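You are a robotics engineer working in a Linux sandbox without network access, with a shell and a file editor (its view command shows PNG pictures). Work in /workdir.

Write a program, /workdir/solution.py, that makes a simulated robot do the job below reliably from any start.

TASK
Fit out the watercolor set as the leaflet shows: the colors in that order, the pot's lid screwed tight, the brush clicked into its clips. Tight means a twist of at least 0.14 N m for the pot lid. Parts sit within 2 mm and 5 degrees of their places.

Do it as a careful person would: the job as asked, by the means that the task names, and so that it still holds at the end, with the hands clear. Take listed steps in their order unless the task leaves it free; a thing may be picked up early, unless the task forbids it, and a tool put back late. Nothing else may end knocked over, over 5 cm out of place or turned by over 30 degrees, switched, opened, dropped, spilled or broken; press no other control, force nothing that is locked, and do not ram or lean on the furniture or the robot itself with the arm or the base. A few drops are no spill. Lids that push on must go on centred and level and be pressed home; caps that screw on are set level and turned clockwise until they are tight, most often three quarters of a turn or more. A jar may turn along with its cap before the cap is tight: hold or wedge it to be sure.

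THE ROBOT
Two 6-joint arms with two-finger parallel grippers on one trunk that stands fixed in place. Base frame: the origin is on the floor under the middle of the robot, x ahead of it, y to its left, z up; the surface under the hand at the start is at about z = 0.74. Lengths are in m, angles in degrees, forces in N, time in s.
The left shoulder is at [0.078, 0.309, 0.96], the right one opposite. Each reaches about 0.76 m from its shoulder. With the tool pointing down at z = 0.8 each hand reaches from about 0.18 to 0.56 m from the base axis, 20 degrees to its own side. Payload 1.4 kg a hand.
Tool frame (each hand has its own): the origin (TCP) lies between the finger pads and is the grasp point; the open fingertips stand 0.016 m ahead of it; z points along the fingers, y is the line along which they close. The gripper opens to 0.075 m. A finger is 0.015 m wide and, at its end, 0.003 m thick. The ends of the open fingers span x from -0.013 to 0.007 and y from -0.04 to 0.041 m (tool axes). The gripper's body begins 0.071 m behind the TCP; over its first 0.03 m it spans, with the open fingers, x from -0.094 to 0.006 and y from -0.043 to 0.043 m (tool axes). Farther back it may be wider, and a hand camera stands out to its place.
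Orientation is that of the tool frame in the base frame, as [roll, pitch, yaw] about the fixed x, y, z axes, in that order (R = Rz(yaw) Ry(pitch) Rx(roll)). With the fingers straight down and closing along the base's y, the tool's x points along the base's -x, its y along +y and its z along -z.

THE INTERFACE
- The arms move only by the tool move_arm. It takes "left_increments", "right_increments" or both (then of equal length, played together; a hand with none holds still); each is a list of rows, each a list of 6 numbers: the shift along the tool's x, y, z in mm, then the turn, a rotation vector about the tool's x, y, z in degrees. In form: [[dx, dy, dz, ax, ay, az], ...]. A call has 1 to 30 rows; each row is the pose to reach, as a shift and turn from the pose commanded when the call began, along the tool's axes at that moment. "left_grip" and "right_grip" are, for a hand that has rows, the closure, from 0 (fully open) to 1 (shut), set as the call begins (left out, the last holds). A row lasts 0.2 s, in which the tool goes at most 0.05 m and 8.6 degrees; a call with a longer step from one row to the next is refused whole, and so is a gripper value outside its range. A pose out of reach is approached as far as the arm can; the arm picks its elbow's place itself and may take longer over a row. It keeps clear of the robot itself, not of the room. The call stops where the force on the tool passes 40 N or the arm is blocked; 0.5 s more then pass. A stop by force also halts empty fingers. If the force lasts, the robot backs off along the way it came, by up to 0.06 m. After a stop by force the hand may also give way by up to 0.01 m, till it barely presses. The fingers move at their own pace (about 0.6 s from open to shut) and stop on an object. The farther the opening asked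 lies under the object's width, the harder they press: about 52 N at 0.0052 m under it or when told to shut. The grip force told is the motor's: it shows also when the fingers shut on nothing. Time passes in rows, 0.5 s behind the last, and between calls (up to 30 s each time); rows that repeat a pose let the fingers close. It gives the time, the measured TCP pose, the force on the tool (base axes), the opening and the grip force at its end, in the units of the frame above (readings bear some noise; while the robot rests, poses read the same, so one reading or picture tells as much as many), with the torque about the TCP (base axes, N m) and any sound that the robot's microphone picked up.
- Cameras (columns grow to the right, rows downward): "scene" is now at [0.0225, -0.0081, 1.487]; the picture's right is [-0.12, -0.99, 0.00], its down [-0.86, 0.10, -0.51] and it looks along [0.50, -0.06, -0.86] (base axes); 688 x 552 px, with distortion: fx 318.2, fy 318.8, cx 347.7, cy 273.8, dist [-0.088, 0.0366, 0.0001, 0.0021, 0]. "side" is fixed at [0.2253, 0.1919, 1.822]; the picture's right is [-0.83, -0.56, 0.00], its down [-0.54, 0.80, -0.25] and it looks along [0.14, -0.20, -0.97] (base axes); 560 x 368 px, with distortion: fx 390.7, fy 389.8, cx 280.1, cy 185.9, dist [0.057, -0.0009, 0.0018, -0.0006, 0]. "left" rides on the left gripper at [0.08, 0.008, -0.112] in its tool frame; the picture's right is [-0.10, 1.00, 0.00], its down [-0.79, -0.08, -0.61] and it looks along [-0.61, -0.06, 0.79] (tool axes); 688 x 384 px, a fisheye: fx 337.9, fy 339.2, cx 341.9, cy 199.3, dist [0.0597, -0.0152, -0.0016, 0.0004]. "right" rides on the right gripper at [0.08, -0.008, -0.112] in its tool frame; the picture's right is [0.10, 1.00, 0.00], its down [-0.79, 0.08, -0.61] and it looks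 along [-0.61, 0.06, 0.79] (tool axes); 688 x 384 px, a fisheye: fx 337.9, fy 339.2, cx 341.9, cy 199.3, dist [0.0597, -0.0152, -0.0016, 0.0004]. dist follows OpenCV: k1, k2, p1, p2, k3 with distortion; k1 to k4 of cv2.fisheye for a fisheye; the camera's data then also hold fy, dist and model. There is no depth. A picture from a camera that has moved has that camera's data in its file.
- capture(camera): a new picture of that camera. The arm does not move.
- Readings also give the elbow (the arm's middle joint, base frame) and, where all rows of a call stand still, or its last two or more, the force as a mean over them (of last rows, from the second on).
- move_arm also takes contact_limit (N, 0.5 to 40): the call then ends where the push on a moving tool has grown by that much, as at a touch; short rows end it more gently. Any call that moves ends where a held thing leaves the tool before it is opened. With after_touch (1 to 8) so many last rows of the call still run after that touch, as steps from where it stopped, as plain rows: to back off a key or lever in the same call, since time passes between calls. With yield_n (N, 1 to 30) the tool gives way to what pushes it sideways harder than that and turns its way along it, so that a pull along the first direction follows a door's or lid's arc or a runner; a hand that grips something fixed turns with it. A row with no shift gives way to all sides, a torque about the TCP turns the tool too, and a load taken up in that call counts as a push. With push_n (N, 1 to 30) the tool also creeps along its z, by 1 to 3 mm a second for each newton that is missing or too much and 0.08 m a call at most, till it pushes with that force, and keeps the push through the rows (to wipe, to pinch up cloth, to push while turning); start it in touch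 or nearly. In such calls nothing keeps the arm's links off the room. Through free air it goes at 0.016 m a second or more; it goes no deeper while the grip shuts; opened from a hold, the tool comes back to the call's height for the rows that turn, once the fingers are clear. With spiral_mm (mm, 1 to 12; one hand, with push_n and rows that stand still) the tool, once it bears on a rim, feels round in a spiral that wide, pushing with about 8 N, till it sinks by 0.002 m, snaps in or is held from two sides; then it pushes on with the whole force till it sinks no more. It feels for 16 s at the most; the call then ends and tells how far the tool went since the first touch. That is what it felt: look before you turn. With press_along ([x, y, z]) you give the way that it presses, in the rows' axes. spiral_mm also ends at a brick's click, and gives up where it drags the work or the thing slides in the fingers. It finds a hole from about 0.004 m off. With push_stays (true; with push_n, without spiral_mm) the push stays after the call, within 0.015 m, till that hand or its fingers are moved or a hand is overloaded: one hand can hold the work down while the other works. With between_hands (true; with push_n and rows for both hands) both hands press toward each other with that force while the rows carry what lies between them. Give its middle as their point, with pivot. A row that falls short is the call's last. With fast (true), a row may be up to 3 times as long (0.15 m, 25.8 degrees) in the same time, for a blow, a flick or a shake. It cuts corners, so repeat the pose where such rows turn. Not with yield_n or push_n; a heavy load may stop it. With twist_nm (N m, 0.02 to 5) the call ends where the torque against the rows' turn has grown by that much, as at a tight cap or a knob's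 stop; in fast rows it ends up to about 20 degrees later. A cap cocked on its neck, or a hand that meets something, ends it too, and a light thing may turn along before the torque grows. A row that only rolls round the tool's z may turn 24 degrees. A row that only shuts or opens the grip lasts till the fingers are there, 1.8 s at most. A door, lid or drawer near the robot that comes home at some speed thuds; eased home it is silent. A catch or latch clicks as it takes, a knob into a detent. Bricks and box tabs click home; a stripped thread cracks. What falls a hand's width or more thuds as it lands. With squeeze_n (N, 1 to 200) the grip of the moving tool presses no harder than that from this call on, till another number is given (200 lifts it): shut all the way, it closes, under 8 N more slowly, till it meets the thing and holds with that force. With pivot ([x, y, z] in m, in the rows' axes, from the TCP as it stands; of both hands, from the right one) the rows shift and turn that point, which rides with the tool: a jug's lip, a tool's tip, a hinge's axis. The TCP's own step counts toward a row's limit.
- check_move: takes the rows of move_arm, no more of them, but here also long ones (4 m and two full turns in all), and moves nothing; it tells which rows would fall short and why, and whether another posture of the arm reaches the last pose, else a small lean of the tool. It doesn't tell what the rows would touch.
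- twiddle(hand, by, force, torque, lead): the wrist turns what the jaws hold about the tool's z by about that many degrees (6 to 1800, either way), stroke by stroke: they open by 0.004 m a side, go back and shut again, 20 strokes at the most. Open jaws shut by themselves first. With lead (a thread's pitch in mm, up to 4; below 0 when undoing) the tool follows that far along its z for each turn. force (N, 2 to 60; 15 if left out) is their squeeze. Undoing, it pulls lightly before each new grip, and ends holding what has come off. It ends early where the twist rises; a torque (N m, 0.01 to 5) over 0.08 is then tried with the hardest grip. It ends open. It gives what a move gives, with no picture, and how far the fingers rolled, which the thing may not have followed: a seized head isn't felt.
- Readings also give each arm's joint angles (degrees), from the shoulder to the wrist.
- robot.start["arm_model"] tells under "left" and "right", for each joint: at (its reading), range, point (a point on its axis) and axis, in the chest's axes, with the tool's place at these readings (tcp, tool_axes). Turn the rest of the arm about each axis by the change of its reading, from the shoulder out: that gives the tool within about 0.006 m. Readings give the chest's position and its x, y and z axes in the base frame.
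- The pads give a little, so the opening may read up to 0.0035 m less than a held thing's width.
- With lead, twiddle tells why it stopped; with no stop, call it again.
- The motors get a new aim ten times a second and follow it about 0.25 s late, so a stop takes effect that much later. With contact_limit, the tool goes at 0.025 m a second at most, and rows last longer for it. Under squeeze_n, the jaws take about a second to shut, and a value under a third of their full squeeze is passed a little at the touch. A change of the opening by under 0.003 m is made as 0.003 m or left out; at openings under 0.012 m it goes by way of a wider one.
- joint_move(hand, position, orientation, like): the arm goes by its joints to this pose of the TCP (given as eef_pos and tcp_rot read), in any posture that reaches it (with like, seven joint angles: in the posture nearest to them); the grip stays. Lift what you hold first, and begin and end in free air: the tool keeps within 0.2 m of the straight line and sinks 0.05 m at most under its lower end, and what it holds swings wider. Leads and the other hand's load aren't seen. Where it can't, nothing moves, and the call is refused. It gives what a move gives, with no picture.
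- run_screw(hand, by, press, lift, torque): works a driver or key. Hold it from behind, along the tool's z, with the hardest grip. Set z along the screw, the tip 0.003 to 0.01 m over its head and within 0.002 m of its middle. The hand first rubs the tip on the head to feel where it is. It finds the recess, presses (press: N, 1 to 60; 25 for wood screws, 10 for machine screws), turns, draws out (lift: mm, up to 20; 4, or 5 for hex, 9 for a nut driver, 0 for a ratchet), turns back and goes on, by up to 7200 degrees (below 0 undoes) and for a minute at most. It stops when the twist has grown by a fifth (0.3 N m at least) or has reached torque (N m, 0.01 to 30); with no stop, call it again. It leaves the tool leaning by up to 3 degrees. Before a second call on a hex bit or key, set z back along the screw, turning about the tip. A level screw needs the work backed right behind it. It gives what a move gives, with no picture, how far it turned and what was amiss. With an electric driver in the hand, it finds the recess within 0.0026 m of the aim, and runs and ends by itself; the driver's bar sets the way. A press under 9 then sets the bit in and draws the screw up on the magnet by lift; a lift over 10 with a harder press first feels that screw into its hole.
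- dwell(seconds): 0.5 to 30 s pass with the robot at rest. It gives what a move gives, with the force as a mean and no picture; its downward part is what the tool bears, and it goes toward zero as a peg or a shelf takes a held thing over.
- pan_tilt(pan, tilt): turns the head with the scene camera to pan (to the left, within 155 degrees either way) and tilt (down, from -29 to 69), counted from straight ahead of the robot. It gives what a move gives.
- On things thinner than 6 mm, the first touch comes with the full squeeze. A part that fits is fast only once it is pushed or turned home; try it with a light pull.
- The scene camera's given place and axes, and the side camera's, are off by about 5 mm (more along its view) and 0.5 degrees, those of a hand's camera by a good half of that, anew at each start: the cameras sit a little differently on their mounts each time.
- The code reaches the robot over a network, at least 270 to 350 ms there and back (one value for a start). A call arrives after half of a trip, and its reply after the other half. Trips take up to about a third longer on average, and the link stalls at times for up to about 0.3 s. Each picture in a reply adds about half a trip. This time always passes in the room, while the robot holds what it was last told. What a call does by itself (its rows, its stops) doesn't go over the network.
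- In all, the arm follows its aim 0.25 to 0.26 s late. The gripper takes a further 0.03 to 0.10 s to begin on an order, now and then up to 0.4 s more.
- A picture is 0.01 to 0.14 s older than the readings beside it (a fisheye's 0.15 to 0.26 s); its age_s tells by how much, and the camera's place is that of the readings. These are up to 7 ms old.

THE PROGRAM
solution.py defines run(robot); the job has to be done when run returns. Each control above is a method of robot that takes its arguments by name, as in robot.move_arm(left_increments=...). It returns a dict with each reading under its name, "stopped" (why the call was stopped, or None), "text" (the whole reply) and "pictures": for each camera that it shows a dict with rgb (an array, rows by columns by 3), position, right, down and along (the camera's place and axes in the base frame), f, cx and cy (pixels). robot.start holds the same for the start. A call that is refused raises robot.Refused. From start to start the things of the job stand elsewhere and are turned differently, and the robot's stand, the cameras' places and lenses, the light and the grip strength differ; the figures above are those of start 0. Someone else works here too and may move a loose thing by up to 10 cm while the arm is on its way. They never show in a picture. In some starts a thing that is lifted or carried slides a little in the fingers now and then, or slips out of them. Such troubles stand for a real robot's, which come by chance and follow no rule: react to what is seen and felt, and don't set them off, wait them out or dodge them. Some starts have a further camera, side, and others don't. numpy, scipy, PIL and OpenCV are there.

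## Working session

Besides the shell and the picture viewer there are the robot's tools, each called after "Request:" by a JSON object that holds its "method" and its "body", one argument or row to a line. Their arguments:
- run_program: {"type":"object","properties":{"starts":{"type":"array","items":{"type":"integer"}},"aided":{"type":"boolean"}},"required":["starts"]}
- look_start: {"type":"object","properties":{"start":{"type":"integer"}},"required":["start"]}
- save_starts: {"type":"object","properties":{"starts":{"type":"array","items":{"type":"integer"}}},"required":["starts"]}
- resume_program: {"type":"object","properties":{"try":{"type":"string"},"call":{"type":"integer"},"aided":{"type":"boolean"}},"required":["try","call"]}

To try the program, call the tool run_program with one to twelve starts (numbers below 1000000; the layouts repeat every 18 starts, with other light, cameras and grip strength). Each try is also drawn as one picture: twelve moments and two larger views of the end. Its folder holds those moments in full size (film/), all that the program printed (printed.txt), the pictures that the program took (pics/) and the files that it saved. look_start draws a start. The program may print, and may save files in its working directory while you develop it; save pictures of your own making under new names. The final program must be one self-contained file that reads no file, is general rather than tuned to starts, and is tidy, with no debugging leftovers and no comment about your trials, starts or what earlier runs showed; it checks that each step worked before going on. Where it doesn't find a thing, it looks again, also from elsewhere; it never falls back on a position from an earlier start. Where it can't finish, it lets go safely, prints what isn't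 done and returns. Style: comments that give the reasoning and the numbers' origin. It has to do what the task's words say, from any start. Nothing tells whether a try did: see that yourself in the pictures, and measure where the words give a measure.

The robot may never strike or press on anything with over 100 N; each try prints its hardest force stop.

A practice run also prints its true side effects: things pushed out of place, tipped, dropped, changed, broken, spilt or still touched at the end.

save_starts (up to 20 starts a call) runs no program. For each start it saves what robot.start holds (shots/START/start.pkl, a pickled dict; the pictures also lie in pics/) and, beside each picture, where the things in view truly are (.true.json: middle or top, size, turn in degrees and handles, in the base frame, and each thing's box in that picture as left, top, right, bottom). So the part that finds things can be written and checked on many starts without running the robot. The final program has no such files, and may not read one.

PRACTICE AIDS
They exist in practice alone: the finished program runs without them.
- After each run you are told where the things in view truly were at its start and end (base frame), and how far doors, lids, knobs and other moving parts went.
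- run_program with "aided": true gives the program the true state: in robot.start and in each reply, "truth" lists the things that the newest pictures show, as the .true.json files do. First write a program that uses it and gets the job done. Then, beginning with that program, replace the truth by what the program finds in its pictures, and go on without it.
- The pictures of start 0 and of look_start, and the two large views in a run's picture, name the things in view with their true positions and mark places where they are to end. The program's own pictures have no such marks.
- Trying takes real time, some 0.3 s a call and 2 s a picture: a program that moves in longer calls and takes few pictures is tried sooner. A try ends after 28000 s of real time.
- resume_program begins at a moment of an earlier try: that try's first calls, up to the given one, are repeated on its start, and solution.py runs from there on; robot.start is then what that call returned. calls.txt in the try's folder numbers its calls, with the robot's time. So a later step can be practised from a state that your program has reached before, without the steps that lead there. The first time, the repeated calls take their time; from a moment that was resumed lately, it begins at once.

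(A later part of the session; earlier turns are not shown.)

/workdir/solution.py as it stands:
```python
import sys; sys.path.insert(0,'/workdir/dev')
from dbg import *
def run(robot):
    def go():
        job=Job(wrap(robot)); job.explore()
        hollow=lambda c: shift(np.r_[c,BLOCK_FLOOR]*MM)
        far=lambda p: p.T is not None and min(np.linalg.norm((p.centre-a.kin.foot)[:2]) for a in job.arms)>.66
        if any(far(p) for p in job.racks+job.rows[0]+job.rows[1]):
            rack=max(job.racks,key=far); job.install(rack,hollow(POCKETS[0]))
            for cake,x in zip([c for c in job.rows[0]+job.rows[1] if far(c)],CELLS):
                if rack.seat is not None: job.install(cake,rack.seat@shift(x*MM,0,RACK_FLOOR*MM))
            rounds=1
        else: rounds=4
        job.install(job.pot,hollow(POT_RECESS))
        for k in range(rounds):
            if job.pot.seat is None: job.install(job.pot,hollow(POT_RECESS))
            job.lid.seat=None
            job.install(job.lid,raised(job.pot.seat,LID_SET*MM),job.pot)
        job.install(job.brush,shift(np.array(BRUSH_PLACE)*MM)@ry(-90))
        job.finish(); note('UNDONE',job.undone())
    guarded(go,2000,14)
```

```bash
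cd /workdir; cat src/p3_models.py src/p3b_grasps.py; cat src/p6_arm.py; cat dev/l1.py
```

```text
# ----------------------------------------------------------------------------
# The things of the job and the gripper, as measured in the hand cameras' pictures (mm)
# ----------------------------------------------------------------------------

POCKETS = ((-37.8, 43.9), (-37.8, -16.1))
POT_RECESS, DISH_RECESS = (66.0, 43.9), (66.0, -20.0)
CELLS = (-37.4, -12.5, 12.5, 37.4)
CLIPS = ((-28.0, -64.0), (36.0, -64.0))
BRUSH_PLACE = (10.0, -64.0, 29.0)   # the middle of its handle; the leaflet shows the bristles toward -x
BLOCK_TOP, BLOCK_FLOOR, RACK_FLOOR = 16.5, 12.3, 8.3
LID_SET, LID_DOWN, PITCH = 40.5, 35.5, 3.0      # the lid's edge over the pot's foot, and the thread's pitch


def block_shape():
    clips = [box((x - 4, x + 4), (y - 8.3, y + 8.3), (BLOCK_TOP, 29.5)) for x, y in CLIPS]
    shape = Shape(box((-105, 105), (-80, 80), (0, BLOCK_TOP)), *clips)
    shape.screens = clips
    shape.sweep([(-9, 1.5), (0, 1.5), (0, BLOCK_TOP), (-9, BLOCK_TOP)], "^^", (105, 80), step=4)
    hollow = np.array([(9, BLOCK_TOP), (0, BLOCK_TOP), (0, BLOCK_FLOOR), (-9, BLOCK_FLOOR)])
    for centre in POCKETS:
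        shape.sweep(hollow, "^v", (53.7, 19.75), centre, step=4)
    shape.sweep(hollow + (19.8, 0), "^v", None, POT_RECESS, step=4)
    return shape.sweep(hollow + (21.9, 0), "^v", None, DISH_RECESS, step=4)


def rack_shape():
    shape = Shape(box((-53, 53), (-19, 19), (0, 13)))
    shape.sweep([(-5, 0.4), (0, 0.4), (0, 12.9), (-3, 12.9)], "^^", (52.6, 18.8), step=3)
    for x in CELLS:
        shape.sweep([(4, 12.9), (0, 12.9), (0, RACK_FLOOR), (-8, RACK_FLOOR)], "^v", (10.65, 15.9), (x, 0), step=3)
    return shape


# The edges are bevelled, so they show about 0.5 mm inside the solids.
BLOCK, RACK = block_shape(), rack_shape()
CAKE = Shape(box((-9.5, 9.5), (-15, 15), (0, 14))).sweep(
    [(-5, 0.5), (0, 0.5), (0, 8), (-0.66, 13.3), (-8, 13.3)], "^v^", (9.45, 14.85), step=2)
CAKE_CORE = box((-6, 6), (-15, 15), (0, 14))        # what is in the way of fingers that go between cakes
POT = Shape(drum((19, 0), (19, 46))).sweep(
    [(0, 0), (17.6, 0), (19.05, 2), (19.05, 35), (17.5, 36), (17.5, 45.8), (14.25, 45.8), (14.25, 4)], "^~..^^")
LID = Shape(drum((21.5, 0), (21.5, 13))).sweep([(10, 0.5), (21.5, 0.5), (21.2, 12.4), (0, 12.4)], "^^")
# The jar is the pot with its lid screwed down.
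JAR = Shape(drum((19, 0), (19, LID_DOWN)), drum((21.5, LID_DOWN), (21.5, LID_DOWN + 13)))
JAR.sweep([(0, 0), (17.6, 0), (19.05, 2), (19.05, LID_DOWN - 3)], "~~")
JAR.sweep(np.array([(10, 0.5), (21.5, 0.5), (21.2, 12.4), (0, 12.4)]) + (0, LID_DOWN), "^^")
JAR.screens = [drum((17, 2), (17, LID_DOWN)), drum((19.5, LID_DOWN + 2), (19.5, LID_DOWN + 11))]
DISH = Shape(drum((21, 0), (24, 19))).sweep(
    [(10, 0.7), (20.5, 0.7), (22.6, 13.7), (24, 18.1), (22.25, 18.1), (18.1, 3.1), (0, 3.1)], "^.^^v")
# The brush's z runs along it, from the middle of the handle toward the bristles.
BRUSH = Shape(drum((5, -50), (5, 50), (3.5, 80), (1, 89))).sweep(
    [(0, -50.3), (3, -50.3), (5, -47), (5, 50), (3.4, 69), (3.6, 74), (0.5, 89), (0, 89)], "~~vv..", step=1.8)
BRUSH.sweep([(0, -50), (3.8, -50), (4.5, -47)], "^", step=0.7)      # its end tells where it is lengthwise
# It comes on two rests, which hold it this high over the table.
RESTS, RESTS_TOP = [box((-1, 1), (-9, 9), (z - 5, z + 5)) for z in (-28, 36)], 16

# A finger's sections in the hand's frame: z, x of its back, thickness. Its front is at x = 7.
FINGER = np.array([(15.85, -4.2, 2.75), (0, -18.1, 5.6), (-10.84, -24.6, 7.5), (-25, -34, 13.4), (-62, -80, 26)])


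def finger_solids(side):
    def section(z, back, thickness):
        return [(x, side * y, z) for x in (7, back) for y in (0, thickness)]

    return [Solid(np.array(section(*a) + section(*b)) * MM) for a, b in zip(FINGER[[0, 2]], FINGER[[2, 4]])]


FINGER_SOLIDS = {side: finger_solids(side) for side in (-1, 1)}


def finger_shape(opening):
    """The outlines of both fingers near their tips, as the hand's camera sees them."""
    shape = Shape()
    for side in (-1, 1):
        z, back, thickness = FINGER[:4].T
        lines = [np.c_[0 * z + 7, side * (opening / MM / 2 + thickness), z]]
        if opening > 0.05:
            lines.append(np.c_[back, 0 * z + side * opening / MM / 2, z])
        for line in lines:
            for a, b in zip(line, line[1:]):
                points = a + np.linspace(0.12, 0.88, 8)[:, None] * (b - a)
                shape.edge(points * MM, unit(b - a), [UP, UP], [-UP, -UP], 1)
        tip = np.tile((7, side * (opening / MM / 2 + 0.7), z[0]), (3, 1))
        shape.edge(tip * MM, (0, 1, 0), [UP, UP], [-UP, -UP], 1)
    return shape
class Grasp:
    """A way to hold a part: the hand's pose in the part's frame, the width between the pads, how far
    down the part they reach, how far the fingers open to each side to take it and to let go (all mm),
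    and how much less it is liked than the best."""

    def __init__(self, hand, width, bite, slack, cost):
        self.hand, self.width, self.bite, self.cost = hand, width * MM, bite * MM, cost
        self.wide, self.loose = (width + 2 * np.array(slack)) * MM


def pinches(top, face, width, bite, slack=(7, 4), cost=0.0):
    """Grasps that close along the y of the frame `face` and reach bite under the point top of the part
    (mm), with the hand leaning about that y by any angle at which it clears a flat table."""
    x, z = grid(np.arange(-30, 7.1, 0.5), np.arange(-16, 15.9, 0.45)).T
    pad = np.c_[x, 0 * x, z][x >= np.interp(-z, -FINGER[:, 0], FINGER[:, 1])]
    grasps = []
    for lean in (-30, -20, -10, 0, 8, 16, 24, 30, 36, 41, 45, 49, 52):
        R = ry(-lean) @ DOWN
        points = apply(R, pad)
        lowest = points[:, 2].min()
        middle = points[points[:, 2] < lowest + min(bite, 10), 0].mean()
        hand = shift(np.array(top) * MM) @ face @ shift(-middle * MM, 0, (-bite - lowest) * MM) @ R
        grasps.append(Grasp(hand, width, bite, slack, cost))
    return grasps


def by_flank_or_foot(height):
    """Grasps for a pot that has fallen over."""
    flanks = [pinches((19 * side, 0, height), ry(90 * side), 38, 26, cost=1) for side in (-1, 1)]
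    return flanks[0] + flanks[1] + pinches((0, 0, 0), ry(180), 38, 26, cost=2)


# The bites leave the fingertips about 2 mm over the rim of the hollow that the part goes into.
# Cakes in a rack are 6 mm apart, so fingers that go between them bite less and hardly open.
CAKE_GRASPS = (pinches((0, 0, 14), rz(0), 30, 7.5) + pinches((0, 0, 14), rz(90), 19, 6.5, (7, 1), 2.5)
               + pinches((0, 0, 14), rz(90), 19, 6.5, (2, 1), 4)
               # A cake that has tipped over is taken by whichever face is on top.
               + [grasp for top, face, widths in (((9.5, 0, 7), ry(90), (30, 14)), ((-9.5, 0, 7), ry(-90), (30, 14)),
                                                  ((0, 15, 7), rz(90) @ ry(90), (19, 14)),
                                                  ((0, -15, 7), rz(90) @ ry(-90), (19, 14)), ((0, 0, 0), ry(180), (30, 19)))
                  for width, spin in zip(widths, (0, 90)) for grasp in pinches(top, face @ rz(spin), width, 11, cost=4)])
# A rack is taken across its width, or from inside its end cells.
RACK_GRASPS = ([grasp for x in (0, -20, 20, -40, 40) for grasp in pinches((x, 0, 13), rz(0), 38, 6.5, cost=abs(x) / 15)]
               + pinches((0, 0, 13), rz(90), 53.4, 4.8, (6, 3), 3))
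POT_GRASPS = pinches((0, 0, 46), rz(0), 38, 26, (9, 4)) + by_flank_or_foot(25)
LID_GRASPS = pinches((0, 0, 13), rz(0), 43, 10)
TURNING_GRASPS = pinches((0, 0, 13), rz(0), 43, 12, (9, 9))
JAR_TOP_GRASPS = pinches((0, 0, LID_DOWN + 13), rz(0), 43, 13)
JAR_GRASPS = JAR_TOP_GRASPS + by_flank_or_foot(18)
# The wrists can't bend far enough for the hands to face each other, so for tightening the lid's hand leans.
JAR_LEANING_GRASPS = [grasp for grasp in JAR_TOP_GRASPS if angle_between(grasp.hand[:3, 2], -UP) > 29]
DISH_GRASPS = pinches((0, 0, 19), rz(0), 48, 11)
# The brush is taken between its rests, which is also between the clips.
BRUSH_GRASPS = [grasp for side in (-1, 1) for grasp in pinches((5 * side, 0, 5), ry(90 * side), 10, 8.5)]
# ----------------------------------------------------------------------------
# An arm: where it truly is, and how to get it somewhere in spite of soft joints
# ----------------------------------------------------------------------------

class Arm:
    """Poses given to an arm are true poses of the hand (the frame of its fingers) in the base frame.
    q is what the joints read, aim what they were last told."""

    # Measured on the joints, in degrees: how far they trail their aim through friction, how far the
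    # link trails the motor through play, and how far it bends for each N m of its own weight.
    FRICTION = rad([0.2, 0.85, 0.5, 0.55, 0.55, 0.42])
    PLAY = rad([0.15, 0.03, 0, 0, 0.06, 0.04])
    BENDING = rad([0, 0, 0, 0.5, 0.7, 0])
    # The joints' stiffness in N m a radian: the force readings over how far the joints trail.
    STIFFNESS = np.array([80, 80, 80, 20, 10, 10])
    # How far off the arm's foot, its joints' zeros and the fingers' seat may be.
    DOUBT = np.r_[sigmas((15, 10, 4), (0.3, 0.4, 1.0)), rad([0.5, 0.4, 0.5, 2.5, 2.5, 2.5]), sigmas((0.6, 0.5, 1.2), 0.15)]
    # Under its own weight the whole arm leans back and the shoulder gives.
    USUAL = np.r_[0, 0, -2 * MM, rad([0, -0.7, 0]), rad([0, 0.7, 0, 0, 0, 0]), -1.4 * MM, 0, -1.8 * MM, 0, 0, 0]

    def __init__(self, robot, name):
        self.robot, self.name, self.side = robot, name, SIDE[name]
        self.kin = Kinematics(robot.start["arm_model"][name], np.array(robot.start["chest position"]))
        # The camera's pose in the hand's frame, as the robot's data give it until the fingers are seen.
        u, _, v = np.linalg.svd([[-0.0977 * self.side, -0.787, -0.6092],
                                 [0.9952, -0.0772 * self.side, -0.0599 * self.side], [0, -0.6121, 0.7907]])
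        self.lens = pose(u @ v, (0.08, 0.008 * self.side, -0.1123))
        self.errors = self.USUAL
        self.way = np.zeros(6)      # the direction in which each joint last moved
        self.q = None
        self.snapped = False        # whether a snap has been heard
        self.note(robot.start)
        self.aim = self.q
        self.lag = np.array([self.FRICTION, self.FRICTION])     # as last seen, turning back and forth
        self.run = np.zeros(6)      # how far each joint has been driven since it last turned round
        self.green = np.zeros(3)    # the table's tones in its camera
        self.picture = None
        self.astray = False         # after a stop the robot picks an aim of its own

    # -- where the hand is

    def note(self, reply):
        R = Rotation.from_euler("xyz", reply[self.name + "_tcp_rot"], degrees=True).as_matrix()
        q = self.kin.inverse(pose(R, reply[self.name + "_eef_pos"]))
        if np.isnan(q).any():
            q = rad(np.delete(reply[self.name + "_joint angles"], 2))
        if self.q is not None:
            self.way = np.clip(self.way + (q - self.q) / rad(0.15), -1, 1)
        self.q, self.opening, self.clock = q, reply[self.name + "_opening"], reply["clock"]
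        self.snapped |= any(sound in str(reply.get("heard")) for sound in ("snap", "click"))

    def flex(self, q, way, errors):
        """What the links' true angles have over the readings."""
        frames = self.kin.frames(q)
        weight = apply(frames[-1], (-0.044, 0, -0.1))        # the gripper's kilogram
        torque = np.zeros(np.shape(q))
        for joint, axis in ((3, 1), (4, 2)):
            lever = weight - frames[joint][..., :3, 3] + 0.4 * (frames[4] - frames[joint])[..., :3, 3]
            torque[..., joint] = (np.cross(lever, -9.81 * UP) * frames[joint][..., :3, axis]).sum(-1)
        return errors[6:12] - self.PLAY * way + self.BENDING * torque * self.kin.sign

    def hand_at(self, q, way=0, errors=None):
        errors = self.errors if errors is None else errors
        foot = about(self.kin.foot, from_twist(errors[:6]))
        return foot @ self.kin.forward(q + self.flex(q, way, errors)) @ from_twist(errors[12:])

    @property
    def hand(self):
        return self.hand_at(self.q, self.way)

    def joints_for(self, hand):
        """The readings at which the hand is at a pose (or at each of many); NaN if out of reach."""
        foot = about(self.kin.foot, from_twist(self.errors[:6]))
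        links = self.kin.inverse(inv(foot) @ hand @ inv(from_twist(self.errors[12:])))
        return links - self.flex(links - self.errors[6:12], 0, self.errors)

    def calibrate(self, sightings):
        """Fits the errors to (readings, ways, camera's pose, its covariance) from several postures.
        Returns what is left of each, in standard deviations."""
        q, way, seen, spread = (np.array(column) for column in zip(*sightings))
        whiten = np.linalg.cholesky(inv(2 * spread + np.diag(sigmas(0.45, 0.1) ** 2)))

        def left_over(x):
            twists = [to_twist(T) for T in inv(seen) @ self.hand_at(q, way, self.USUAL + x * self.DOUBT) @ self.lens]
            return np.einsum("nij,ni->nj", whiten, twists)

        x = least_squares(lambda x: np.r_[left_over(x).ravel(), x], np.zeros(18), loss="soft_l1", f_scale=2).x
        self.errors = self.USUAL + x * self.DOUBT
        return np.sqrt((left_over(x) ** 2).mean(1))

    def look(self):
        """A picture from the hand's camera. It is up to 0.26 s old, so the arm must have come to rest."""
        self.picture = Picture(self.robot.capture(camera=self.name)["pictures"][self.name])
        self.picture.T, self.picture.green = self.hand @ self.lens, self.green
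        self.picture.border[292:, 150:540] = 1
        return self.view(self.opening)

    def view(self, opening):
        """The last picture, with the fingers reckoned at an opening."""
        picture = copy(self.picture)
        picture.robot = [(inv(self.lens) @ shift(0, side * opening / 2, 0), solid)
                         for side, solids in FINGER_SOLIDS.items() for solid in solids]
        return picture

    # -- moving

    def paced(self, aims):
        """The aims, with more between them wherever a step is too long for a row. Near the stretched elbow
        the hand trails the readings by up to 45 mm, and for a second, unless shoulder and elbow turn slowly."""
        rows = [self.aim]
        for aim in aims:
            step = to_twist(inv(self.kin.forward(rows[-1])) @ self.kin.forward(aim))
            limit = np.interp(min(aim[2], rows[-1][2]), rad([30, 45, 60]), rad([1.6, 4, 8]))
            count = max(np.linalg.norm(step[:3]) / 0.045, np.linalg.norm(step[3:]) / rad(8),
                        np.abs(aim - rows[-1])[1:3].max() / limit)
            rows += list(np.linspace(rows[-1], aim, int(count) + 2)[1:])
        stretched = np.min(rows, 0)[2] < rad(48) and np.ptp(rows, axis=0).max() > rad(2)
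        return np.array(rows[1:] + rows[-1:] * (3 if stretched else 0))

    def send(self, aims, opening=None, **options):
        """Plays joint aims as rows. Rows count from the last aim, so that is tracked here."""
        aims = self.paced(aims)
        for part in np.array_split(aims, (len(aims) - 1) // 20 + 1):
            steps = inv(self.kin.forward(self.aim)) @ self.kin.forward(part)
            options[self.name + "_increments"] = [(to_twist(T) / sigmas(1, 1)).tolist() for T in steps]
            if opening is not None:
                options[self.name + "_grip"] = float(np.clip(1 - opening / 0.075, 0, 1))
            try:
                reply = self.robot.move_arm(**options)
            except self.robot.Refused as refusal:
                raise Trouble(str(refusal)) from None
            self.aim = part[-1]
            self.note(reply)
            self.reply = reply
            if reply["stopped"] or any("out of reach" in key for key in reply):
                note(self.name, "stopped:", reply["stopped"], [key for key in reply if "out of reach" in key])
                self.aim, self.astray = self.q, True
                raise Trouble("the arm was stopped")
        return reply

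    def rows(self, aims, pace=1.0):
        """Fills a path of joint aims out to rows of at most pace times 35 mm and 7 degrees, of the
        tool or of any joint, which start and end gently."""
        corners = np.vstack([self.aim, aims])
        places = np.linspace(0, len(corners) - 1, 12 * len(corners))
        fine = np.stack([np.interp(places, np.arange(len(corners)), column) for column in corners.T], 1)
        T = self.kin.forward(fine)
        steps = np.array([to_twist(step) for step in inv(T[:-1]) @ T[1:]])
        turns = np.maximum(np.linalg.norm(steps[:, 3:], axis=1), np.abs(np.diff(fine, axis=0)).max(1))
        effort = np.maximum(np.linalg.norm(steps[:, :3], axis=1) / 0.035, turns / rad(7))
        effort = np.r_[0, np.cumsum(np.maximum(effort, 1e-6))] / pace
        count = int(np.ceil(effort[-1] + 1.5))
        speed = np.minimum(1, 0.35 * np.minimum(np.arange(1, count + 1), np.arange(count, 0, -1)))
        speed = speed if speed.sum() >= effort[-1] else np.r_[speed[:count // 2], 1, speed[count // 2:]]
        marks = np.cumsum(speed) / speed.sum() * effort[-1]
        return np.stack([np.interp(marks, effort, column) for column in fine.T], 1)

    def leads(self, path):
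        """Aims that bring the joints along a path: each runs ahead by its friction."""
        aims, last, lead = [], self.q, self.aim - self.q
        self.run = np.zeros(6)
        for q in path:
            gap = np.where(np.abs(q - last) > rad(0.07), q - last, 0)
            self.run = np.where(gap * self.run < 0, 0, self.run) + gap
            lead = np.where(gap > 0, self.lag[1], np.where(gap < 0, -self.lag[0], lead))
            last = last + gap
            aims.append(last + lead)
        return np.array(aims)

    def learn(self, trust):
        """Notes, after a move through free air, how far the joints that had a run-up trail their aim."""
        for row, way in enumerate((-1, 1)):
            trail = np.clip(way * (self.aim - self.q), -self.FRICTION, 2.5 * self.FRICTION)
            self.lag[row] += trust * (way * self.run > rad(0.5)) * (trail - self.lag[row])

    def swing(self, path, **options):
        """Along a path of joint angles, through free air."""
        rows = self.rows(self.leads(path))
        self.send(np.vstack([rows, rows[-1]]), **options)
        self.learn(0.35)

    def press(self, poses, force):
        """Through the poses, bearing down with a force: the aim lies beyond by what the joints give."""
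        path = self.joints_for(np.array(poses))
        aims = [q + self.kin.jacobian(q).T @ np.r_[-force * UP, 0, 0, 0] / self.STIFFNESS for q in path]
        return self.send(self.rows(aims, 0.5))

    def follow(self, path):
        """Row by row along a path of the links' angles, which trail the motors' by the play."""
        ways = [self.way]
        for gap in np.diff(np.vstack([self.q - self.PLAY * self.way, path]), axis=0):
            ways.append(np.where(np.abs(gap) > rad(0.03), np.sign(gap), ways[-1]))
        aims = self.leads(path + self.PLAY * ways[1:])
        self.send(np.vstack([aims, aims[-1]]))

    def glide(self, *poses, step=6 * MM):
        """In straight lines through the poses, by about a step to a row."""
        line = [self.hand]
        for target in poses:
            twist = to_twist(inv(line[-1]) @ target)
            count = int(np.hypot(np.linalg.norm(twist[:3]), 0.05 * np.linalg.norm(twist[3:])) / step) + 1
            line += list(line[-1] @ from_twist(np.arange(1, count + 1)[:, None] / count * twist))
        path = self.joints_for(np.array(line[1:]))
        if self.kin.room(path).min() < min(-5, self.kin.room(self.q) - 1):
            raise Trouble("that is out of the %s arm's reach" % self.name)
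        self.follow(path)

    def lift(self, height, way=UP):
        """Draws the hand off, which must always be possible: at the end of a joint it leans as it goes."""
        goal, ends = shift(way * height) @ self.hand, (self.kin.low, self.kin.high)
        q = least_squares(lambda q: to_twist(inv(goal) @ self.hand_at(q)) / sigmas(1, 1), np.clip(self.q, *ends), bounds=ends).x
        self.follow(np.linspace(self.q, q, int(height / (4 * MM)) + 2)[1:])

    def settle(self, target, way, sideways, lengthways):
        """Comes to a pose from the direction `way`. The joints stick and then jump by half a degree, so a
        miss can't be made up from rest: the hand backs off and comes again, knowing how they trail."""
        for _ in range(4):
            self.glide(shift(way * 0.014) @ target, target, step=5 * MM)
            self.learn(0.9)
            miss = (self.hand - target)[:3, 3]
            note("settle", miss / MM)
            if np.linalg.norm(miss - way * (miss @ way)) < sideways and abs(miss @ way) < lengthways:
                break

    def grip(self, opening, **options):
        """Moves the fingers. Their jolt would set off a joint that still strains toward its aim, so
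        first the aim is taken back to the middle of the band in which friction holds the joints."""
        self.send([self.q + (self.lag[1] - self.lag[0]) / 2])
        self.send([self.aim], opening, **options)

    def restart(self, q):
        """Goes to a posture by the robot's own joint move, which makes the aim known for certain."""
        T = self.kin.forward(q)
        angles = Rotation.from_matrix(T[:3, :3]).as_euler("xyz", degrees=True)
        try:
            self.note(self.robot.joint_move(hand=self.name, position=T[:3, 3].tolist(), orientation=angles.tolist()))
            self.aim = q
        except self.robot.Refused:
            pass                    # nothing has moved, and the aim is as it was
        self.astray = False
import sys,re,glob; sys.path.insert(0,'/workdir/dev')
from dbg import *
import kin0
for d in sorted(glob.glob('runs/%s_start*'%sys.argv[1])):
    job=restore(sorted(glob.glob(d+'/ck_*'))[0]); L={r['n']:(nm,kw,r) for nm,kw,r in kin0.readlog(d)[1:]}
    cur=None
    for line in open(d+'/notes.txt'):
        n=int(line[1:line.index(']')]) if line.startswith('[') else 0; w=line.split()
        if len(w)<2: continue
        if w[1]=='PLAN': cur=w[2]=='lid'; arm=job.arms[w[3]=='right']
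        if not cur: continue
        if w[1]=='insert': side=' '.join(w[2:])
        if w[1]=='level':
            arm.note(L[n][2]); B=inv(job.block)@arm.hand; lv=re.findall(r'-?\d+\.?\d*',line[line.index('level'):])[:3]
            hz=B[:3,2]
        if w[1]=='set': st=re.findall(r'-?\d+\.?\d*',line[line.index('set'):])[:4]
        if w[1]=='TRUE' and w[2]=='lid' and st:
            tr=re.findall(r'-?\d+\.?\d*',line[line.index('lid'):])[:4]
            print(d[-2:],n,side.ljust(14),'lean %2.0f dir %4.0f'%(angle_between(hz,-UP),heading(hz)),'el %3.0f'%np.degrees(arm.q[2]),'level',' '.join(x.rjust(5) for x in lv),'set',' '.join(x.rjust(5) for x in st),'true',' '.join(x.rjust(5) for x in tr),'OK' if float(tr[2])<2.6 else '--'); st=None
        if w[1]=='JUDGE': st=None
```

```bash
cd /workdir; cat dev/dbg.py
```

```text
"""development harness: logging, overlays, checkpoints"""
import lib, pickle, cv2, numpy as np, time, os, gzip, traceback
from lib import *
from kin0 import Log
np.set_printoptions(precision=1,suppress=True,linewidth=220)
F=[None]; R=[None]; T0=time.time()
def note(*w):
    if F[0] is None: F[0]=open('notes.txt','a')
    print('[%d]'%(R[0].n if R[0] else 0),*w,file=F[0],flush=True)
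NAMES={id(getattr(lib,n)):n for n in('BLOCK','RACK','CAKE','POT','LID','DISH','BRUSH','JAR')}
for n in ('BLOCK','RACK','CAKE','POT','LID','DISH','BRUSH','JAR'):
    lib.__dict__.update({'_S%s%d'%(n,k):s for k,s in enumerate(getattr(lib,n).solids)}); NAMES.update({id(s):'_S%s%d'%(n,k) for k,s in enumerate(getattr(lib,n).solids)})
for k,v in FINGER_SOLIDS.items():
    for i,s in enumerate(v): lib.__dict__['_F%d%d'%(k,i)]=s; NAMES[id(s)]='_F%d%d'%(k,i)
def _get(p): 
    d={k:v for k,v in p.__dict__.items() if k not in('smooth','grain','open_view')}; return d
def _set(p,d): p.__dict__.update(d); p.smooth=cv2.GaussianBlur(p.rgb.astype(np.float32),(0,0),.6)
Picture.__getstate__=_get; Picture.__setstate__=_set
Picture.__copy__=lambda p:(lambda q:(q.__dict__.update(p.__dict__),q)[1])(Picture.__new__(Picture))
Terrain.__getstate__=lambda t:dict(heights=t.heights,grown={})
class P(pickle.Pickler):
    def persistent_id(s,o):
        if isinstance(o,(Log,Replay)): return 'robot'
        return NAMES.get(id(o))
class Un(pickle.Unpickler):
    def persistent_load(s,k): return R[0] if k=='robot' else getattr(lib,k)
def dump(o,f):
    with gzip.open(f,'wb',1) as h: P(h).dump(o)
def load(f): return Un(gzip.open(f,'rb')).load()
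def draw(p,items,k=2):
    im=cv2.resize(p.rgb,None,fx=k,fy=k,interpolation=cv2.INTER_CUBIC); im=np.clip(255*(im/255.)**.75,0,255).astype(np.uint8)
    for it,col in zip(items,((255,0,255),(0,255,255),(255,255,0),(255,0,0))):
        pts=find_edges(it[0],it[1],p,2,it[2] if len(it)>2 else ())[0]
        for u in p.project(apply(it[1],pts)) if len(pts) else []:
            cv2.circle(im,tuple(np.round(((u+.5)*k-.5)*16).astype(int).tolist()),12,col,-1,cv2.LINE_AA,4)
    return im
def show(tag,p,*items):
    os.makedirs('raw',exist_ok=True); dump((p,items,R[0].last.get('truth')),'raw/%04d_%s.pkl'%(R[0].n,tag))
def wrap(robot):
    R[0]=Log(robot); return R[0]
def mark(job,name):
    dump((R[0].n,job),'ck_%04d.pkl'%R[0].n); note('MARK',name,'real %.0f'%(time.time()-T0),'clock',R[0].__dict__.get('clock'))
def restore(path):
    n,job=load(path)
    if R[0]: R[0].n=n
    new=Job.__new__(Job); fresh={p.name:p for p in [make_rack(),make_pot(),make_lid(),make_jar(),make_dish(),make_brush()]+[make_cake(*c) for c in {**WARM,**COOL}.items()]}
    for old in set(job.parts+[job.pot,job.lid,job.jar]):
        for k,v in fresh[old.name].__dict__.items():
            if k not in('T','seat','last_seen') and not k.startswith('state_') or k not in old.__dict__: setattr(old,k,v)
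    job.helper=job.__dict__.get('helper')
    for a in job.arms: a.kin.low=np.maximum(a.kin.low,rad([-95,-60,32,-88,12,-118])); a.kin.high=np.minimum(a.kin.high,rad([95,118,168,88,168,118]))
    return job
KEY={'rack':'pan rack','cake':'watercolor cake','pot':'water pot','lid':'pot lid','dish':'mixing dish','brush':'travel brush'}
def truth(job,part,seat):
    """nearest true thing of that kind, in the true block frame"""
    tr=R[0].last.get('truth')
    if not tr: return
    b=[t for t in tr if 'block' in t['name']]
    if not b: return
    b=b[0]; B=shift(*b['centre'][:2],.74)@rz(b['yaw']); want=apply(seat,part.middle if part.shape is not JAR else (0,0,.023))
    if part.shape is BRUSH: want=np.array([-.010,-.064,.028])
    c=[(apply(inv(B),np.array(t['centre']))-want,t) for t in tr if KEY[part.name.split()[-1]]==t['name']]
    if c:
        d,t=min(c,key=lambda e:np.linalg.norm(e[0])); note('TRUE',part.name,d*1e3,'tilt',t['tilt'],'yaw',round((t['yaw']-b['yaw']+90)%180-90,1),t['foot_top_z'])
lib.note=note; lib.show=show; lib.truth=truth; lib.mark=mark
def tr(*names):
    for t in R[0].last.get('truth') or []:
        if any(n in t['name'] for n in names) and 'board' not in t['name']: note('   T',t['name'],t['centre'],'yaw',t['yaw'],'tilt',t['tilt'],t['foot_top_z'],{k:v for k,v in t.items() if k not in('name','centre','yaw','tilt','foot_top_z','box','size')} or '')
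def extra(reply):
    return [l for l in reply['text'].split('\n') if not l.startswith(('left_','right_','clock','chest','head','right joints','left joints'))]
def guarded(f):
    try: f()
    except Exception: note('CRASH',traceback.format_exc())
    note('END real %.0f'%(time.time()-T0))
class Done(BaseException): pass
class Replay:
    """plays a run's log back, for offline debugging"""
    class Refused(Exception): pass
    def __init__(s,run):
        import kin0
        from PIL import Image
        s.d='/workdir/runs/'+run; s.L=kin0.readlog(s.d); s.start=s.L[0][2]; s.files={n:c['file'] for n,_,c,_,_ in kin0.shots(s.d)}; s.i=0; s.n=0; s.last={}
        s.first=s.L[1][2]['n']-1
    def __getattr__(s,name):
        def f(**kw):
            from PIL import Image
            s.i+=1
            if s.i>=len(s.L): raise Done()
            nm,_,r=s.L[s.i]; s.n=r['n']
            if nm!=name: print('replay parts at',s.n,nm,name); raise Done()
            if name=='capture': r['pictures'][kw['camera']]['rgb']=np.array(Image.open(s.files[r['n']]))
            s.last=r
            return r
        return f
def replay(run):
    import sys
    F[0]=sys.stdout; R[0]=Replay(run); lib.show=lambda *a:None; lib.mark=lambda *a:None
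    return R[0]
def resume(run,n):
    """the job at the last checkpoint before call n, with the log set to play on from there"""
    import glob
    rp=replay(run); f=[f for f in sorted(glob.glob(rp.d+'/ck_*')) if int(f[-8:-4])<=n][-1]
    job=restore(f); rp.i=rp.n-rp.first; return job
def keep(tag,*things): dump((things,R[0].last.get('truth'),R[0].start.get('truth')),'keep_%04d_%s.pkl'%(R[0].n,tag))
lib.keep=keep
class Capped(BaseException): pass
CAP=[1e9,1e9]; TROUBLES=[0]
_note=note
def note(*w):
    _note(*w)
    if w and w[0]=='TROUBLE': TROUBLES[0]+=1
    if time.time()-T0>CAP[0] or TROUBLES[0]>CAP[1]: CAP[:]=1e9,1e9; raise Capped()
lib.note=note
def guarded(f,seconds=1e9,troubles=1e9):
    CAP[:]=seconds,troubles
    try: f()
    except Capped: note('CAPPED')
    except Exception: note('CRASH',traceback.format_exc())
    note('END real %.0f'%(time.time()-T0))
```

```bash
cd /workdir; grep -l "spiral" runs/*/solution.py dev/*.py tmp/*.py src_021/* 2>/dev/null | head -20; ls runs | tr '\n' ' '; grep -h "spiral" runs/*/printed.txt runs/*/notes.txt 2>/dev/null | cut -c1-300 | head -20
```

```text
002_start6 003_start0 004_start8 005_start11 005_start4 005_start5 005_start8 006_start5 007_start4 007_start8 008_start1 008_start12 008_start13 008_start16 008_start18 008_start20 008_start25 008_start33 008_start6 008_start9 009_start11 010_start11 011_start17 011_start3 011_start4 011_start8 012_start8 013_start8 014_start8 015_start8 016_start8 017_start8 018_start8 019_start13 020_start11 020_start14 020_start17 020_start3 020_start5 020_start8 021_start11 021_start3 021_start5 021_start8 022_start0 022_start1 022_start10 022_start11 022_start2 022_start3 022_start4 022_start5 022_start6 022_start7 022_start8 022_start9 023_start0 023_start1 023_start12 023_start13 023_start14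 023_start15 023_start16 023_start17 023_start2 023_start4 023_start6 023_start9 024_start12 025_start12 026_start12 027_start37 027_start39 027_start41 027_start42 027_start43 027_start44 027_start46 027_start47 027_start48 027_start49 027_start50 027_start52 028_start55 028_start57 028_start60 028_start61 028_start63 028_start64 028_start66 028_start67 028_start68 028_start70 028_start73 028_start85 
```

```bash
cd /workdir; cat src/p9_hands.py; cat src/pB_job.py
```

```text
# ----------------------------------------------------------------------------
# Handling the parts
# ----------------------------------------------------------------------------

STANDOFF = 0.085    # from this far back the second hand comes to a part that the first holds


class Hands(Bench):
    def inspect(self, part, arm, hand, opening, leeway=1):
        """Brings the hand to a pose over the part, and returns the part's pose as it shows from there and
        from beside. If it isn't about where it was thought to be, the caller's plan is void."""
        terrain, pictures = self.terrain(), []
        for view in (self.beside(arm, hand, part, opening, terrain), hand):
            self.travel(arm, view, terrain, opening=opening)
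            pictures.append(arm.look())
        ground, screens = self.terrain(part), self.screens(part) + [(self.block, BLOCK.solids[0])]

        def fit_near(T):
            return part.levelled(part.refine(T[None], pictures, screens=screens), pictures, ground, screens=screens)

        fit = fit_near(part.T)
        if fit.merit < 0.55:
            found = part.search(part.centre, pictures, ground, screens=screens)
            fit = max(fit, part.levelled(found, pictures, ground, screens=screens), key=lambda f: f.merit)
        fit = max([fit] + [fit_near(fit.T @ flip) for flip in part.flips], key=lambda f: f.support)
        T = part.squared(part.spun_like(fit.T, part.T))
        moved = to_twist(shift(-part.middle) @ inv(part.T) @ T @ shift(part.middle))
        note("inspect", part.name, "merit %.2f %.2f" % (fit.merit, fit.last_support), moved / sigmas(1, 1),
             "foot %.1f" % (apply(T, part.corners)[:, 2].min() / MM))
        show("aside", pictures[0], (part.shape, fit.T, screens))
        show("over", pictures[1], (part.shape, fit.T, screens))
        if fit.merit < 0.36 or fit.last_support < 0.38 or part.mistaken(fit.T, pictures):
            part.missed()
            raise Trouble("the %s isn't where it was" % part.name)
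        part.lies(T, ground)
        if np.linalg.norm(moved[:3]) > leeway * 10 * MM or np.linalg.norm(moved[3:]) > leeway * rad(12):
            raise Trouble("the %s lies otherwise than was thought" % part.name)
        return T

    def in_hand(self, move):
        """Looks how the part sits in the fingers. Returns the picture and whether the part shows in it."""
        part, arm = move.part, move.arm
        picture = arm.look()
        fit = part.between_pads(arm.hand, move.held, picture)
        note("in hand %.2f %.2f" % (fit.merit, fit.support), to_twist(inv(arm.hand) @ fit.T @ inv(move.held)) / sigmas(1, 1))
        show("held", picture, (part.shape, fit.T))
        shown = fit.support > 0.33 and abs(arm.opening - move.grasp.width + MM) < 3.5 * MM
        if shown:
            move.held = part.spun_like(inv(arm.hand) @ fit.T, move.held)
        return picture, shown

    def take(self, move):
        """Picks a part up, and grips it anew if the fingers have come too deep or not deep enough."""
        part, arm, grasp = move.part, move.arm, move.grasp
        spin, way = inv(part.T) @ move.start, approach(move.start @ grasp.hand)
        over = shift(way * (grasp.bite + 0.022)) @ move.start @ grasp.hand
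        hand = self.inspect(part, arm, over, grasp.wide) @ spin @ grasp.hand
        for _ in range(3):
            arm.settle(hand, way, min(2.5 * MM, (grasp.wide - grasp.width) / 3), 1.5 * MM)
            arm.grip(0.0, squeeze_n=part.squeeze)
            note("closed %.1f of %.0f" % (arm.opening / MM, grasp.width / MM), to_twist(inv(hand) @ arm.hand) / sigmas(1, 1))
            if abs(arm.opening - grasp.width + MM) > 3.5 * MM:
                break
            # The pads square the part up and centre it; only its place between them is as the hand came to it.
            move.held = from_twist(to_twist(inv(arm.hand) @ hand) * (1, 0, 1, 0, 1, 0)) @ inv(grasp.hand)
            if not self.in_hand(move)[1]:
                break
            hand = arm.hand @ move.held @ grasp.hand
            miss = apply(arm.hand, (0, 0, 0.012)) - apply(hand, (0, 0, 0.012))
            note("bite off %.1f" % (-miss @ way / MM), miss / MM)
            if -max(2.5 * MM, grasp.bite / 4) < miss @ way < max(3.5 * MM, grasp.bite / 4) and np.linalg.norm(miss) < 7 * MM:
                self.load, part.T = move, None
                return arm.lift(0.015, way)
            arm.grip(grasp.wide)
        arm.grip(grasp.wide)
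        arm.lift(grasp.bite + 0.022, way)
        raise Trouble("the fingers don't get hold of the %s" % part.name)

    def carry(self, move, T, straight=False):
        """Brings the held part to a pose. Returns a picture from there."""
        if straight:
            move.arm.glide(T @ inv(move.held))
        else:
            self.travel(move.arm, T @ inv(move.held), self.terrain())
        picture, shown = self.in_hand(move)
        if not shown:
            raise Trouble("the %s doesn't sit in the fingers" % move.part.name)
        return picture

    def block_under(self, move, picture):
        """The block's pose in a picture with the held part before it."""
        T = move.arm.hand @ move.held
        return self.sight(picture, self.screens() + [(T, solid) for solid in move.part.shape.solids])

    def let_go(self, move):
        arm = move.arm
        move.part.lies(arm.hand @ move.held, self.terrain())
        arm.grip(move.grasp.loose)
        self.load = None
        arm.lift(move.grasp.bite + 0.022, approach(arm.hand))

    def lay(self, move):
        """Sets the held part down on the table, 4 mm deeper than that is thought to be."""
        arm = move.arm
        self.travel(arm, raised(move.end, 0.02) @ inv(move.held), self.terrain())
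        self.in_hand(move)
        arm.glide(raised(move.end, -4 * MM) @ inv(move.held), step=3 * MM)
        move.part.stops += 1
        self.let_go(move)

    def put_aside(self, move):
        """Sets the held part down on a free spot nearby: flat if the arm can, else tilted as it is held."""
        part, arm, terrain, grasp = move.part, move.arm, self.terrain(), copy(move.grasp)
        grasp.hand = inv(move.held)
        for ways in (part.resting, spun(pose((arm.hand @ move.held)[:3, :3])[None], 30)):
            places = free_places(part, ways, terrain, self.top, 400)
            costs = efforts([arm], part, [grasp], places, terrain, True)[0, 0]
            costs += 5 * np.linalg.norm((places - arm.hand)[:, None, :3, 3], axis=-1)
            costs += 5 * (np.abs(places[:, None, 2, 2] - part.resting[0, 2, 2]) > 0.5)
            costs += part.setbacks * self.chance.random((len(places), 1))
            if np.isfinite(costs).any():
                i, k = np.unravel_index(costs.argmin(), costs.shape)
                move.end = places[i] @ part.symmetries[k]
                return self.lay(move)
        raise Trouble("there is no room for the %s" % part.name)

    def snatch(self, part, opening=0.05):
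        """Moves a cake that no regular grasp reaches to a better place. Returns whether there is a way to."""
        ways = [(*snatching(arm, part, opening, self.terrain(part)), arm) for arm in self.arms]
        cost, hand, arm = min(ways, key=lambda way: way[0])
        if np.isinf(cost):
            return False
        planned = part.centre
        T = self.inspect(part, arm, raised(hand, 0.035), opening)
        arm.settle(shift(apply(T, part.middle) - planned) @ hand, UP, 3 * MM, 2 * MM)
        arm.grip(0.0, squeeze_n=part.squeeze)
        note("snatch", arm.name, cost, arm.opening, np.degrees(arm.q))
        if arm.opening < 0.01:
            arm.grip(opening)
            arm.lift(0.035)
            raise Trouble("the fingers don't get hold of the %s" % part.name)
        # The pads have turned it square and centred it. Their opening tells which of its sides they hold.
        held = inv(arm.hand) @ T
        axis, middle = held[:3, np.abs(np.ptp(part.corners, axis=0) - arm.opening).argmin()], apply(held, part.middle)
        held = shift(0, -middle[1], 0) @ about(middle, aligning(axis * np.sign(axis[1]), (0, 1, 0))) @ held
        move = Transfer(part, arm, Grasp(inv(held), arm.opening / MM, 11, (7, 4), 0), T, None, False, cost)
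        self.load, part.T = move, None
        arm.lift(0.02)
        self.put_aside(move)
        return True

    def drag(self, part):
        """Draws a part that no grasp reaches nearer, with the shut fingertips pressed on it."""
        terrain = self.terrain(part)
        ways = [(drawing(arm, self.arms, part, terrain, self.top), arm) for arm in self.arms]
        ways = [(*way, arm) for way, arm in ways if way is not None]
        if not ways:
            part.missed()
            raise Trouble("the %s is out of reach" % part.name)
        _, hand, way, arm = min(ways, key=lambda way: way[0])
        planned, height = part.centre, np.ptp(apply(part.T, part.corners)[:, 2])
        T = self.inspect(part, arm, raised(hand, height + 0.02), 0.0)
        hand = shift(apply(T, part.middle) - planned) @ raised(hand, height - 7 * MM)
        note("drag", arm.name, way / MM, np.degrees(arm.joints_for(hand)))
        arm.settle(raised(hand, 7 * MM), UP, 3 * MM, 3 * MM)
        arm.press([hand], 4)
        arm.press([shift(share * (way + PULL_SLACK * unit(way))) @ hand for share in np.linspace(0.05, 1, 8)], 4)
        note("pulled", (arm.hand - hand)[:3, 3] / MM, arm.reply[arm.name + "_force"])
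        part.lies(shift(way) @ T, terrain)
        part.last_seen = part.centre - way / 2
        arm.lift(0.035)
        self.inspect(part, arm, arm.hand, 0.0, leeway=np.inf)

    def withdraw(self, arm):
        """Takes the arm that has lent a hand back to its rest."""
        arm.grip(0.075)
        arm.lift(STANDOFF, -arm.hand[:3, 2])
        arm.swing(route(arm, self.rest_pose(arm), self.unexplored()))
        arm.restart(arm.q)
        self.helper = None

    def recover(self):
        """Makes ready for a new attempt: the hands empty and clear, their aims and the block's place known."""
        arm, move = self.busy, self.load
        if self.helper is not None:
            self.withdraw(self.helper)
        if move is not None and arm.opening < move.grasp.width - 5 * MM:
            move.part.last_seen, self.load = arm.hand[:3, 3], None
        if arm is not None and arm.astray:
            if self.load is None and arm.opening > 5 * MM:
                arm.send([arm.aim], arm.opening + 8 * MM)
            arm.lift(0.035)
            arm.restart(arm.q)
        if self.block_lost:
            self.find_block()
        if self.load is not None:
            self.put_aside(move)
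# ----------------------------------------------------------------------------
# The job
# ----------------------------------------------------------------------------

class Job(Fitter):
    PATIENCE = 7000     # seconds after which nothing more is tried; the job takes about 1500

    def __init__(self, robot):
        super().__init__(robot)
        self.racks = [make_rack(), make_rack()]
        self.rows = [[make_cake(*colour) for colour in row.items()] for row in (WARM, COOL)]
        self.pot, self.lid, self.jar, self.dish, self.brush = make_pot(), make_lid(), make_jar(), make_dish(), make_brush()
        self.parts = [*self.racks, *self.rows[0], *self.rows[1], self.pot, self.lid, self.dish, self.brush]
        for cake in self.rows[0] + self.rows[1]:
            cake.rivals = [other for other in self.rows[0] + self.rows[1] if other is not cake]
        self.tight = self.clicked = False

    def plan(self, part, goal):
        """The next transfer toward the goal: straight there if that is easy, else by way of a free spot."""
        terrain, stops, move = self.terrain(part), NO_POSES, None
        if np.isinf(efforts(self.arms, part, part.grasps, part.T[None], terrain, False).min()):
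            return None
        fitting = self.fitting_costs(part, goal, terrain)
        for ways, count, easy in ((part.resting, 0, 5), (part.lying[0][0], 60, np.inf), (part.resting, 150, np.inf)):
            stops = np.concatenate([stops, free_places(part, ways, terrain, self.top, count)]) if count else stops
            move = first_transfer(self.arms, part, part.grasps, stops, goal, terrain, fitting)
            if move is not None and move.cost < easy:
                break
        return move

    def attempt(self, step, done, count, part):
        """Repeats a step on a part till it is done, making ready anew after any trouble."""
        for _ in range(count):
            if done() or max(arm.clock for arm in self.arms) > self.PATIENCE:
                break
            try:
                self.recover()
                step()
            except Trouble as trouble:
                part.setbacks += 1
                note("TROUBLE", trouble)
        return done()

    def advance(self, part, goal):
        """Brings a part a step nearer to a goal. On the last step it is left in the hand, and the
        transfer is returned."""
        if part.T is None:
            self.find(part)
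        move = self.plan(part, goal)
        if move is None:
            return None if part.shape is CAKE and self.snatch(part) else self.drag(part)
        note("PLAN", part.name, move.arm.name, "w %.0f lean %.0f %.0f cost %.1f" % (move.grasp.width / MM, angle_between((move.start @ move.grasp.hand)[:3, 2], -UP),
             angle_between((move.end @ move.grasp.hand)[:3, 2], -UP), move.cost), "last" if move.last else move.end[:3, 3] / MM)
        self.take(move)
        return move if move.last else self.lay(move)

    def intruder(self, part, goal):
        """A loose part that lies where another is to go."""
        for other in self.parts:
            if other is not part and other.T is not None and other.seat is None:
                if Terrain().add(other.T, other.shape.solids).under(apply(goal, footprint(part)), 0).max() > goal[2, 3]:
                    return other

    def install(self, part, seat, base=None):
        """Gets a part into its seat (block's frame), as long as the part that bears the seat is in its own."""
        def step():
            other = self.intruder(part, self.block @ seat)
            if other is not None:
                move = self.advance(other, free_places(other, other.resting, self.terrain(), self.top, 1)[0])
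                return move and self.lay(move)
            move = self.advance(part, self.block @ seat)
            if move is not None:
                (self.clip if part is self.brush else self.insert)(move, seat)
                if not self.check(part, seat, move.arm):
                    raise Trouble("the %s doesn't sit right" % part.name)

        mark(self, part.name)
        self.attempt(step, lambda: part.seat is not None or base is not None and base.seat is None, 16, part)
        return part.seat is not None and (base is None or base.seat is not None)

    def screw_on(self, seat):
        """Puts the pot in its seat, the lid on the pot, and runs the lid down its thread."""
        pot, lid = self.pot, self.lid

        def down():
            return lid.seat is not None and lid.seat[2, 3] < (BLOCK_FLOOR + LID_DOWN + 2) * MM

        for force in (12, 16, 20):
            if not (self.install(pot, seat) and self.install(lid, raised(pot.seat, LID_SET * MM), pot)):
                continue
            mark(self, "run_down")
            self.attempt(lambda: self.run_down(lid, force), lambda: lid.seat is None or down(), 2, lid)
            if down():
                self.parts = [self.jar if part is pot else part for part in self.parts if part is not lid]
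                self.jar.T, self.jar.seat = pot.T, pot.seat
                return

    def close_pot(self, seat):
        """Leaves the pot in its seat with its lid screwed tight."""
        jar = self.jar

        def step():
            if self.install(jar, seat):
                mark(self, "tighten")
                move = first_transfer(self.arms, jar, JAR_LEANING_GRASPS, NO_POSES, jar.T, self.terrain(jar))
                if move is None:
                    raise Trouble("no hand can lift the pot by its lid")
                self.take(move)
                try:
                    self.tighten(move)
                except Trouble as trouble:
                    if move.arm.astray or self.helper is not None:
                        raise
                    note("TROUBLE", trouble)
                self.insert(move, seat)
                self.check(jar, seat, move.arm)

        if jar not in self.parts:
            self.screw_on(seat)
        if jar in self.parts:
            self.attempt(step, lambda: self.tight, 4, jar)
            self.install(jar, seat)

    def fit_out(self):
        """The leaflet's steps: racks, warm cakes, cool cakes, pot, lid, dish, brush. What is done is passed over."""
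        def hollow(centre):
            return shift(np.r_[centre, BLOCK_FLOOR] * MM)

        # Either rack fits either pocket.
        for rack, centre in zip(self.racks, POCKETS):
            self.install(rack, hollow(centre))
        for rack, row in zip(self.racks, self.rows):
            # The second pass is for a cake that its neighbour has unseated.
            for cake, x in 2 * list(zip(row, CELLS)):
                if rack.seat is not None:
                    self.install(cake, rack.seat @ shift(x * MM, 0, RACK_FLOOR * MM))
        self.close_pot(hollow(POT_RECESS))
        self.install(self.dish, hollow(DISH_RECESS))
        if not self.clicked:
            self.brush.seat = None
        self.install(self.brush, shift(np.array(BRUSH_PLACE) * MM) @ ry(-90))

    def review(self):
        """Looks the whole set over once more. A cake that sits right shows that its rack does."""
        self.recover()
        mark(self, "review")
        seated = [part for part in self.parts if part.seat is not None and part not in self.racks]
        spots = np.array([self.block[:3, 3]] + [part.centre for part in seated])
        arm = min(self.arms, key=lambda arm: np.linalg.norm(self.block[:3, 3] - arm.kin.foot))
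        pictures = [self.set_by_block(picture) for picture in self.survey(arm, spots, 4)]
        for part in seated:
            self.judge(part, part.seat, sorted(pictures, key=lambda picture: picture.worth(part.centre[None])[0])[-3:], 0.15)

    def undone(self):
        """What is left of the job."""
        left = ["the %s isn't in its place" % part.name for part in self.parts if part.seat is None]
        return left + ["the lid isn't tight"] * (not self.tight) + ["the brush hasn't clicked in"] * (not self.clicked)

    def finish(self):
        """Sets down whatever is held, and takes the hands away."""
        for _ in range(4):
            try:
                self.recover()
                return self.park()
            except Trouble:
                continue


def run(robot):
    job = Job(robot)
    try:
        job.explore()
        for _ in range(3):
            job.fit_out()
            try:
                job.review()
            except Trouble as trouble:
                note("TROUBLE", trouble)
                continue
            if not job.undone():
                break
    except Trouble as trouble:
        print("Stopped:", trouble)
    finally:
        job.finish()
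    print("Not done: " + "; ".join(job.undone()) if job.undone() else "The set is fitted out.")
```

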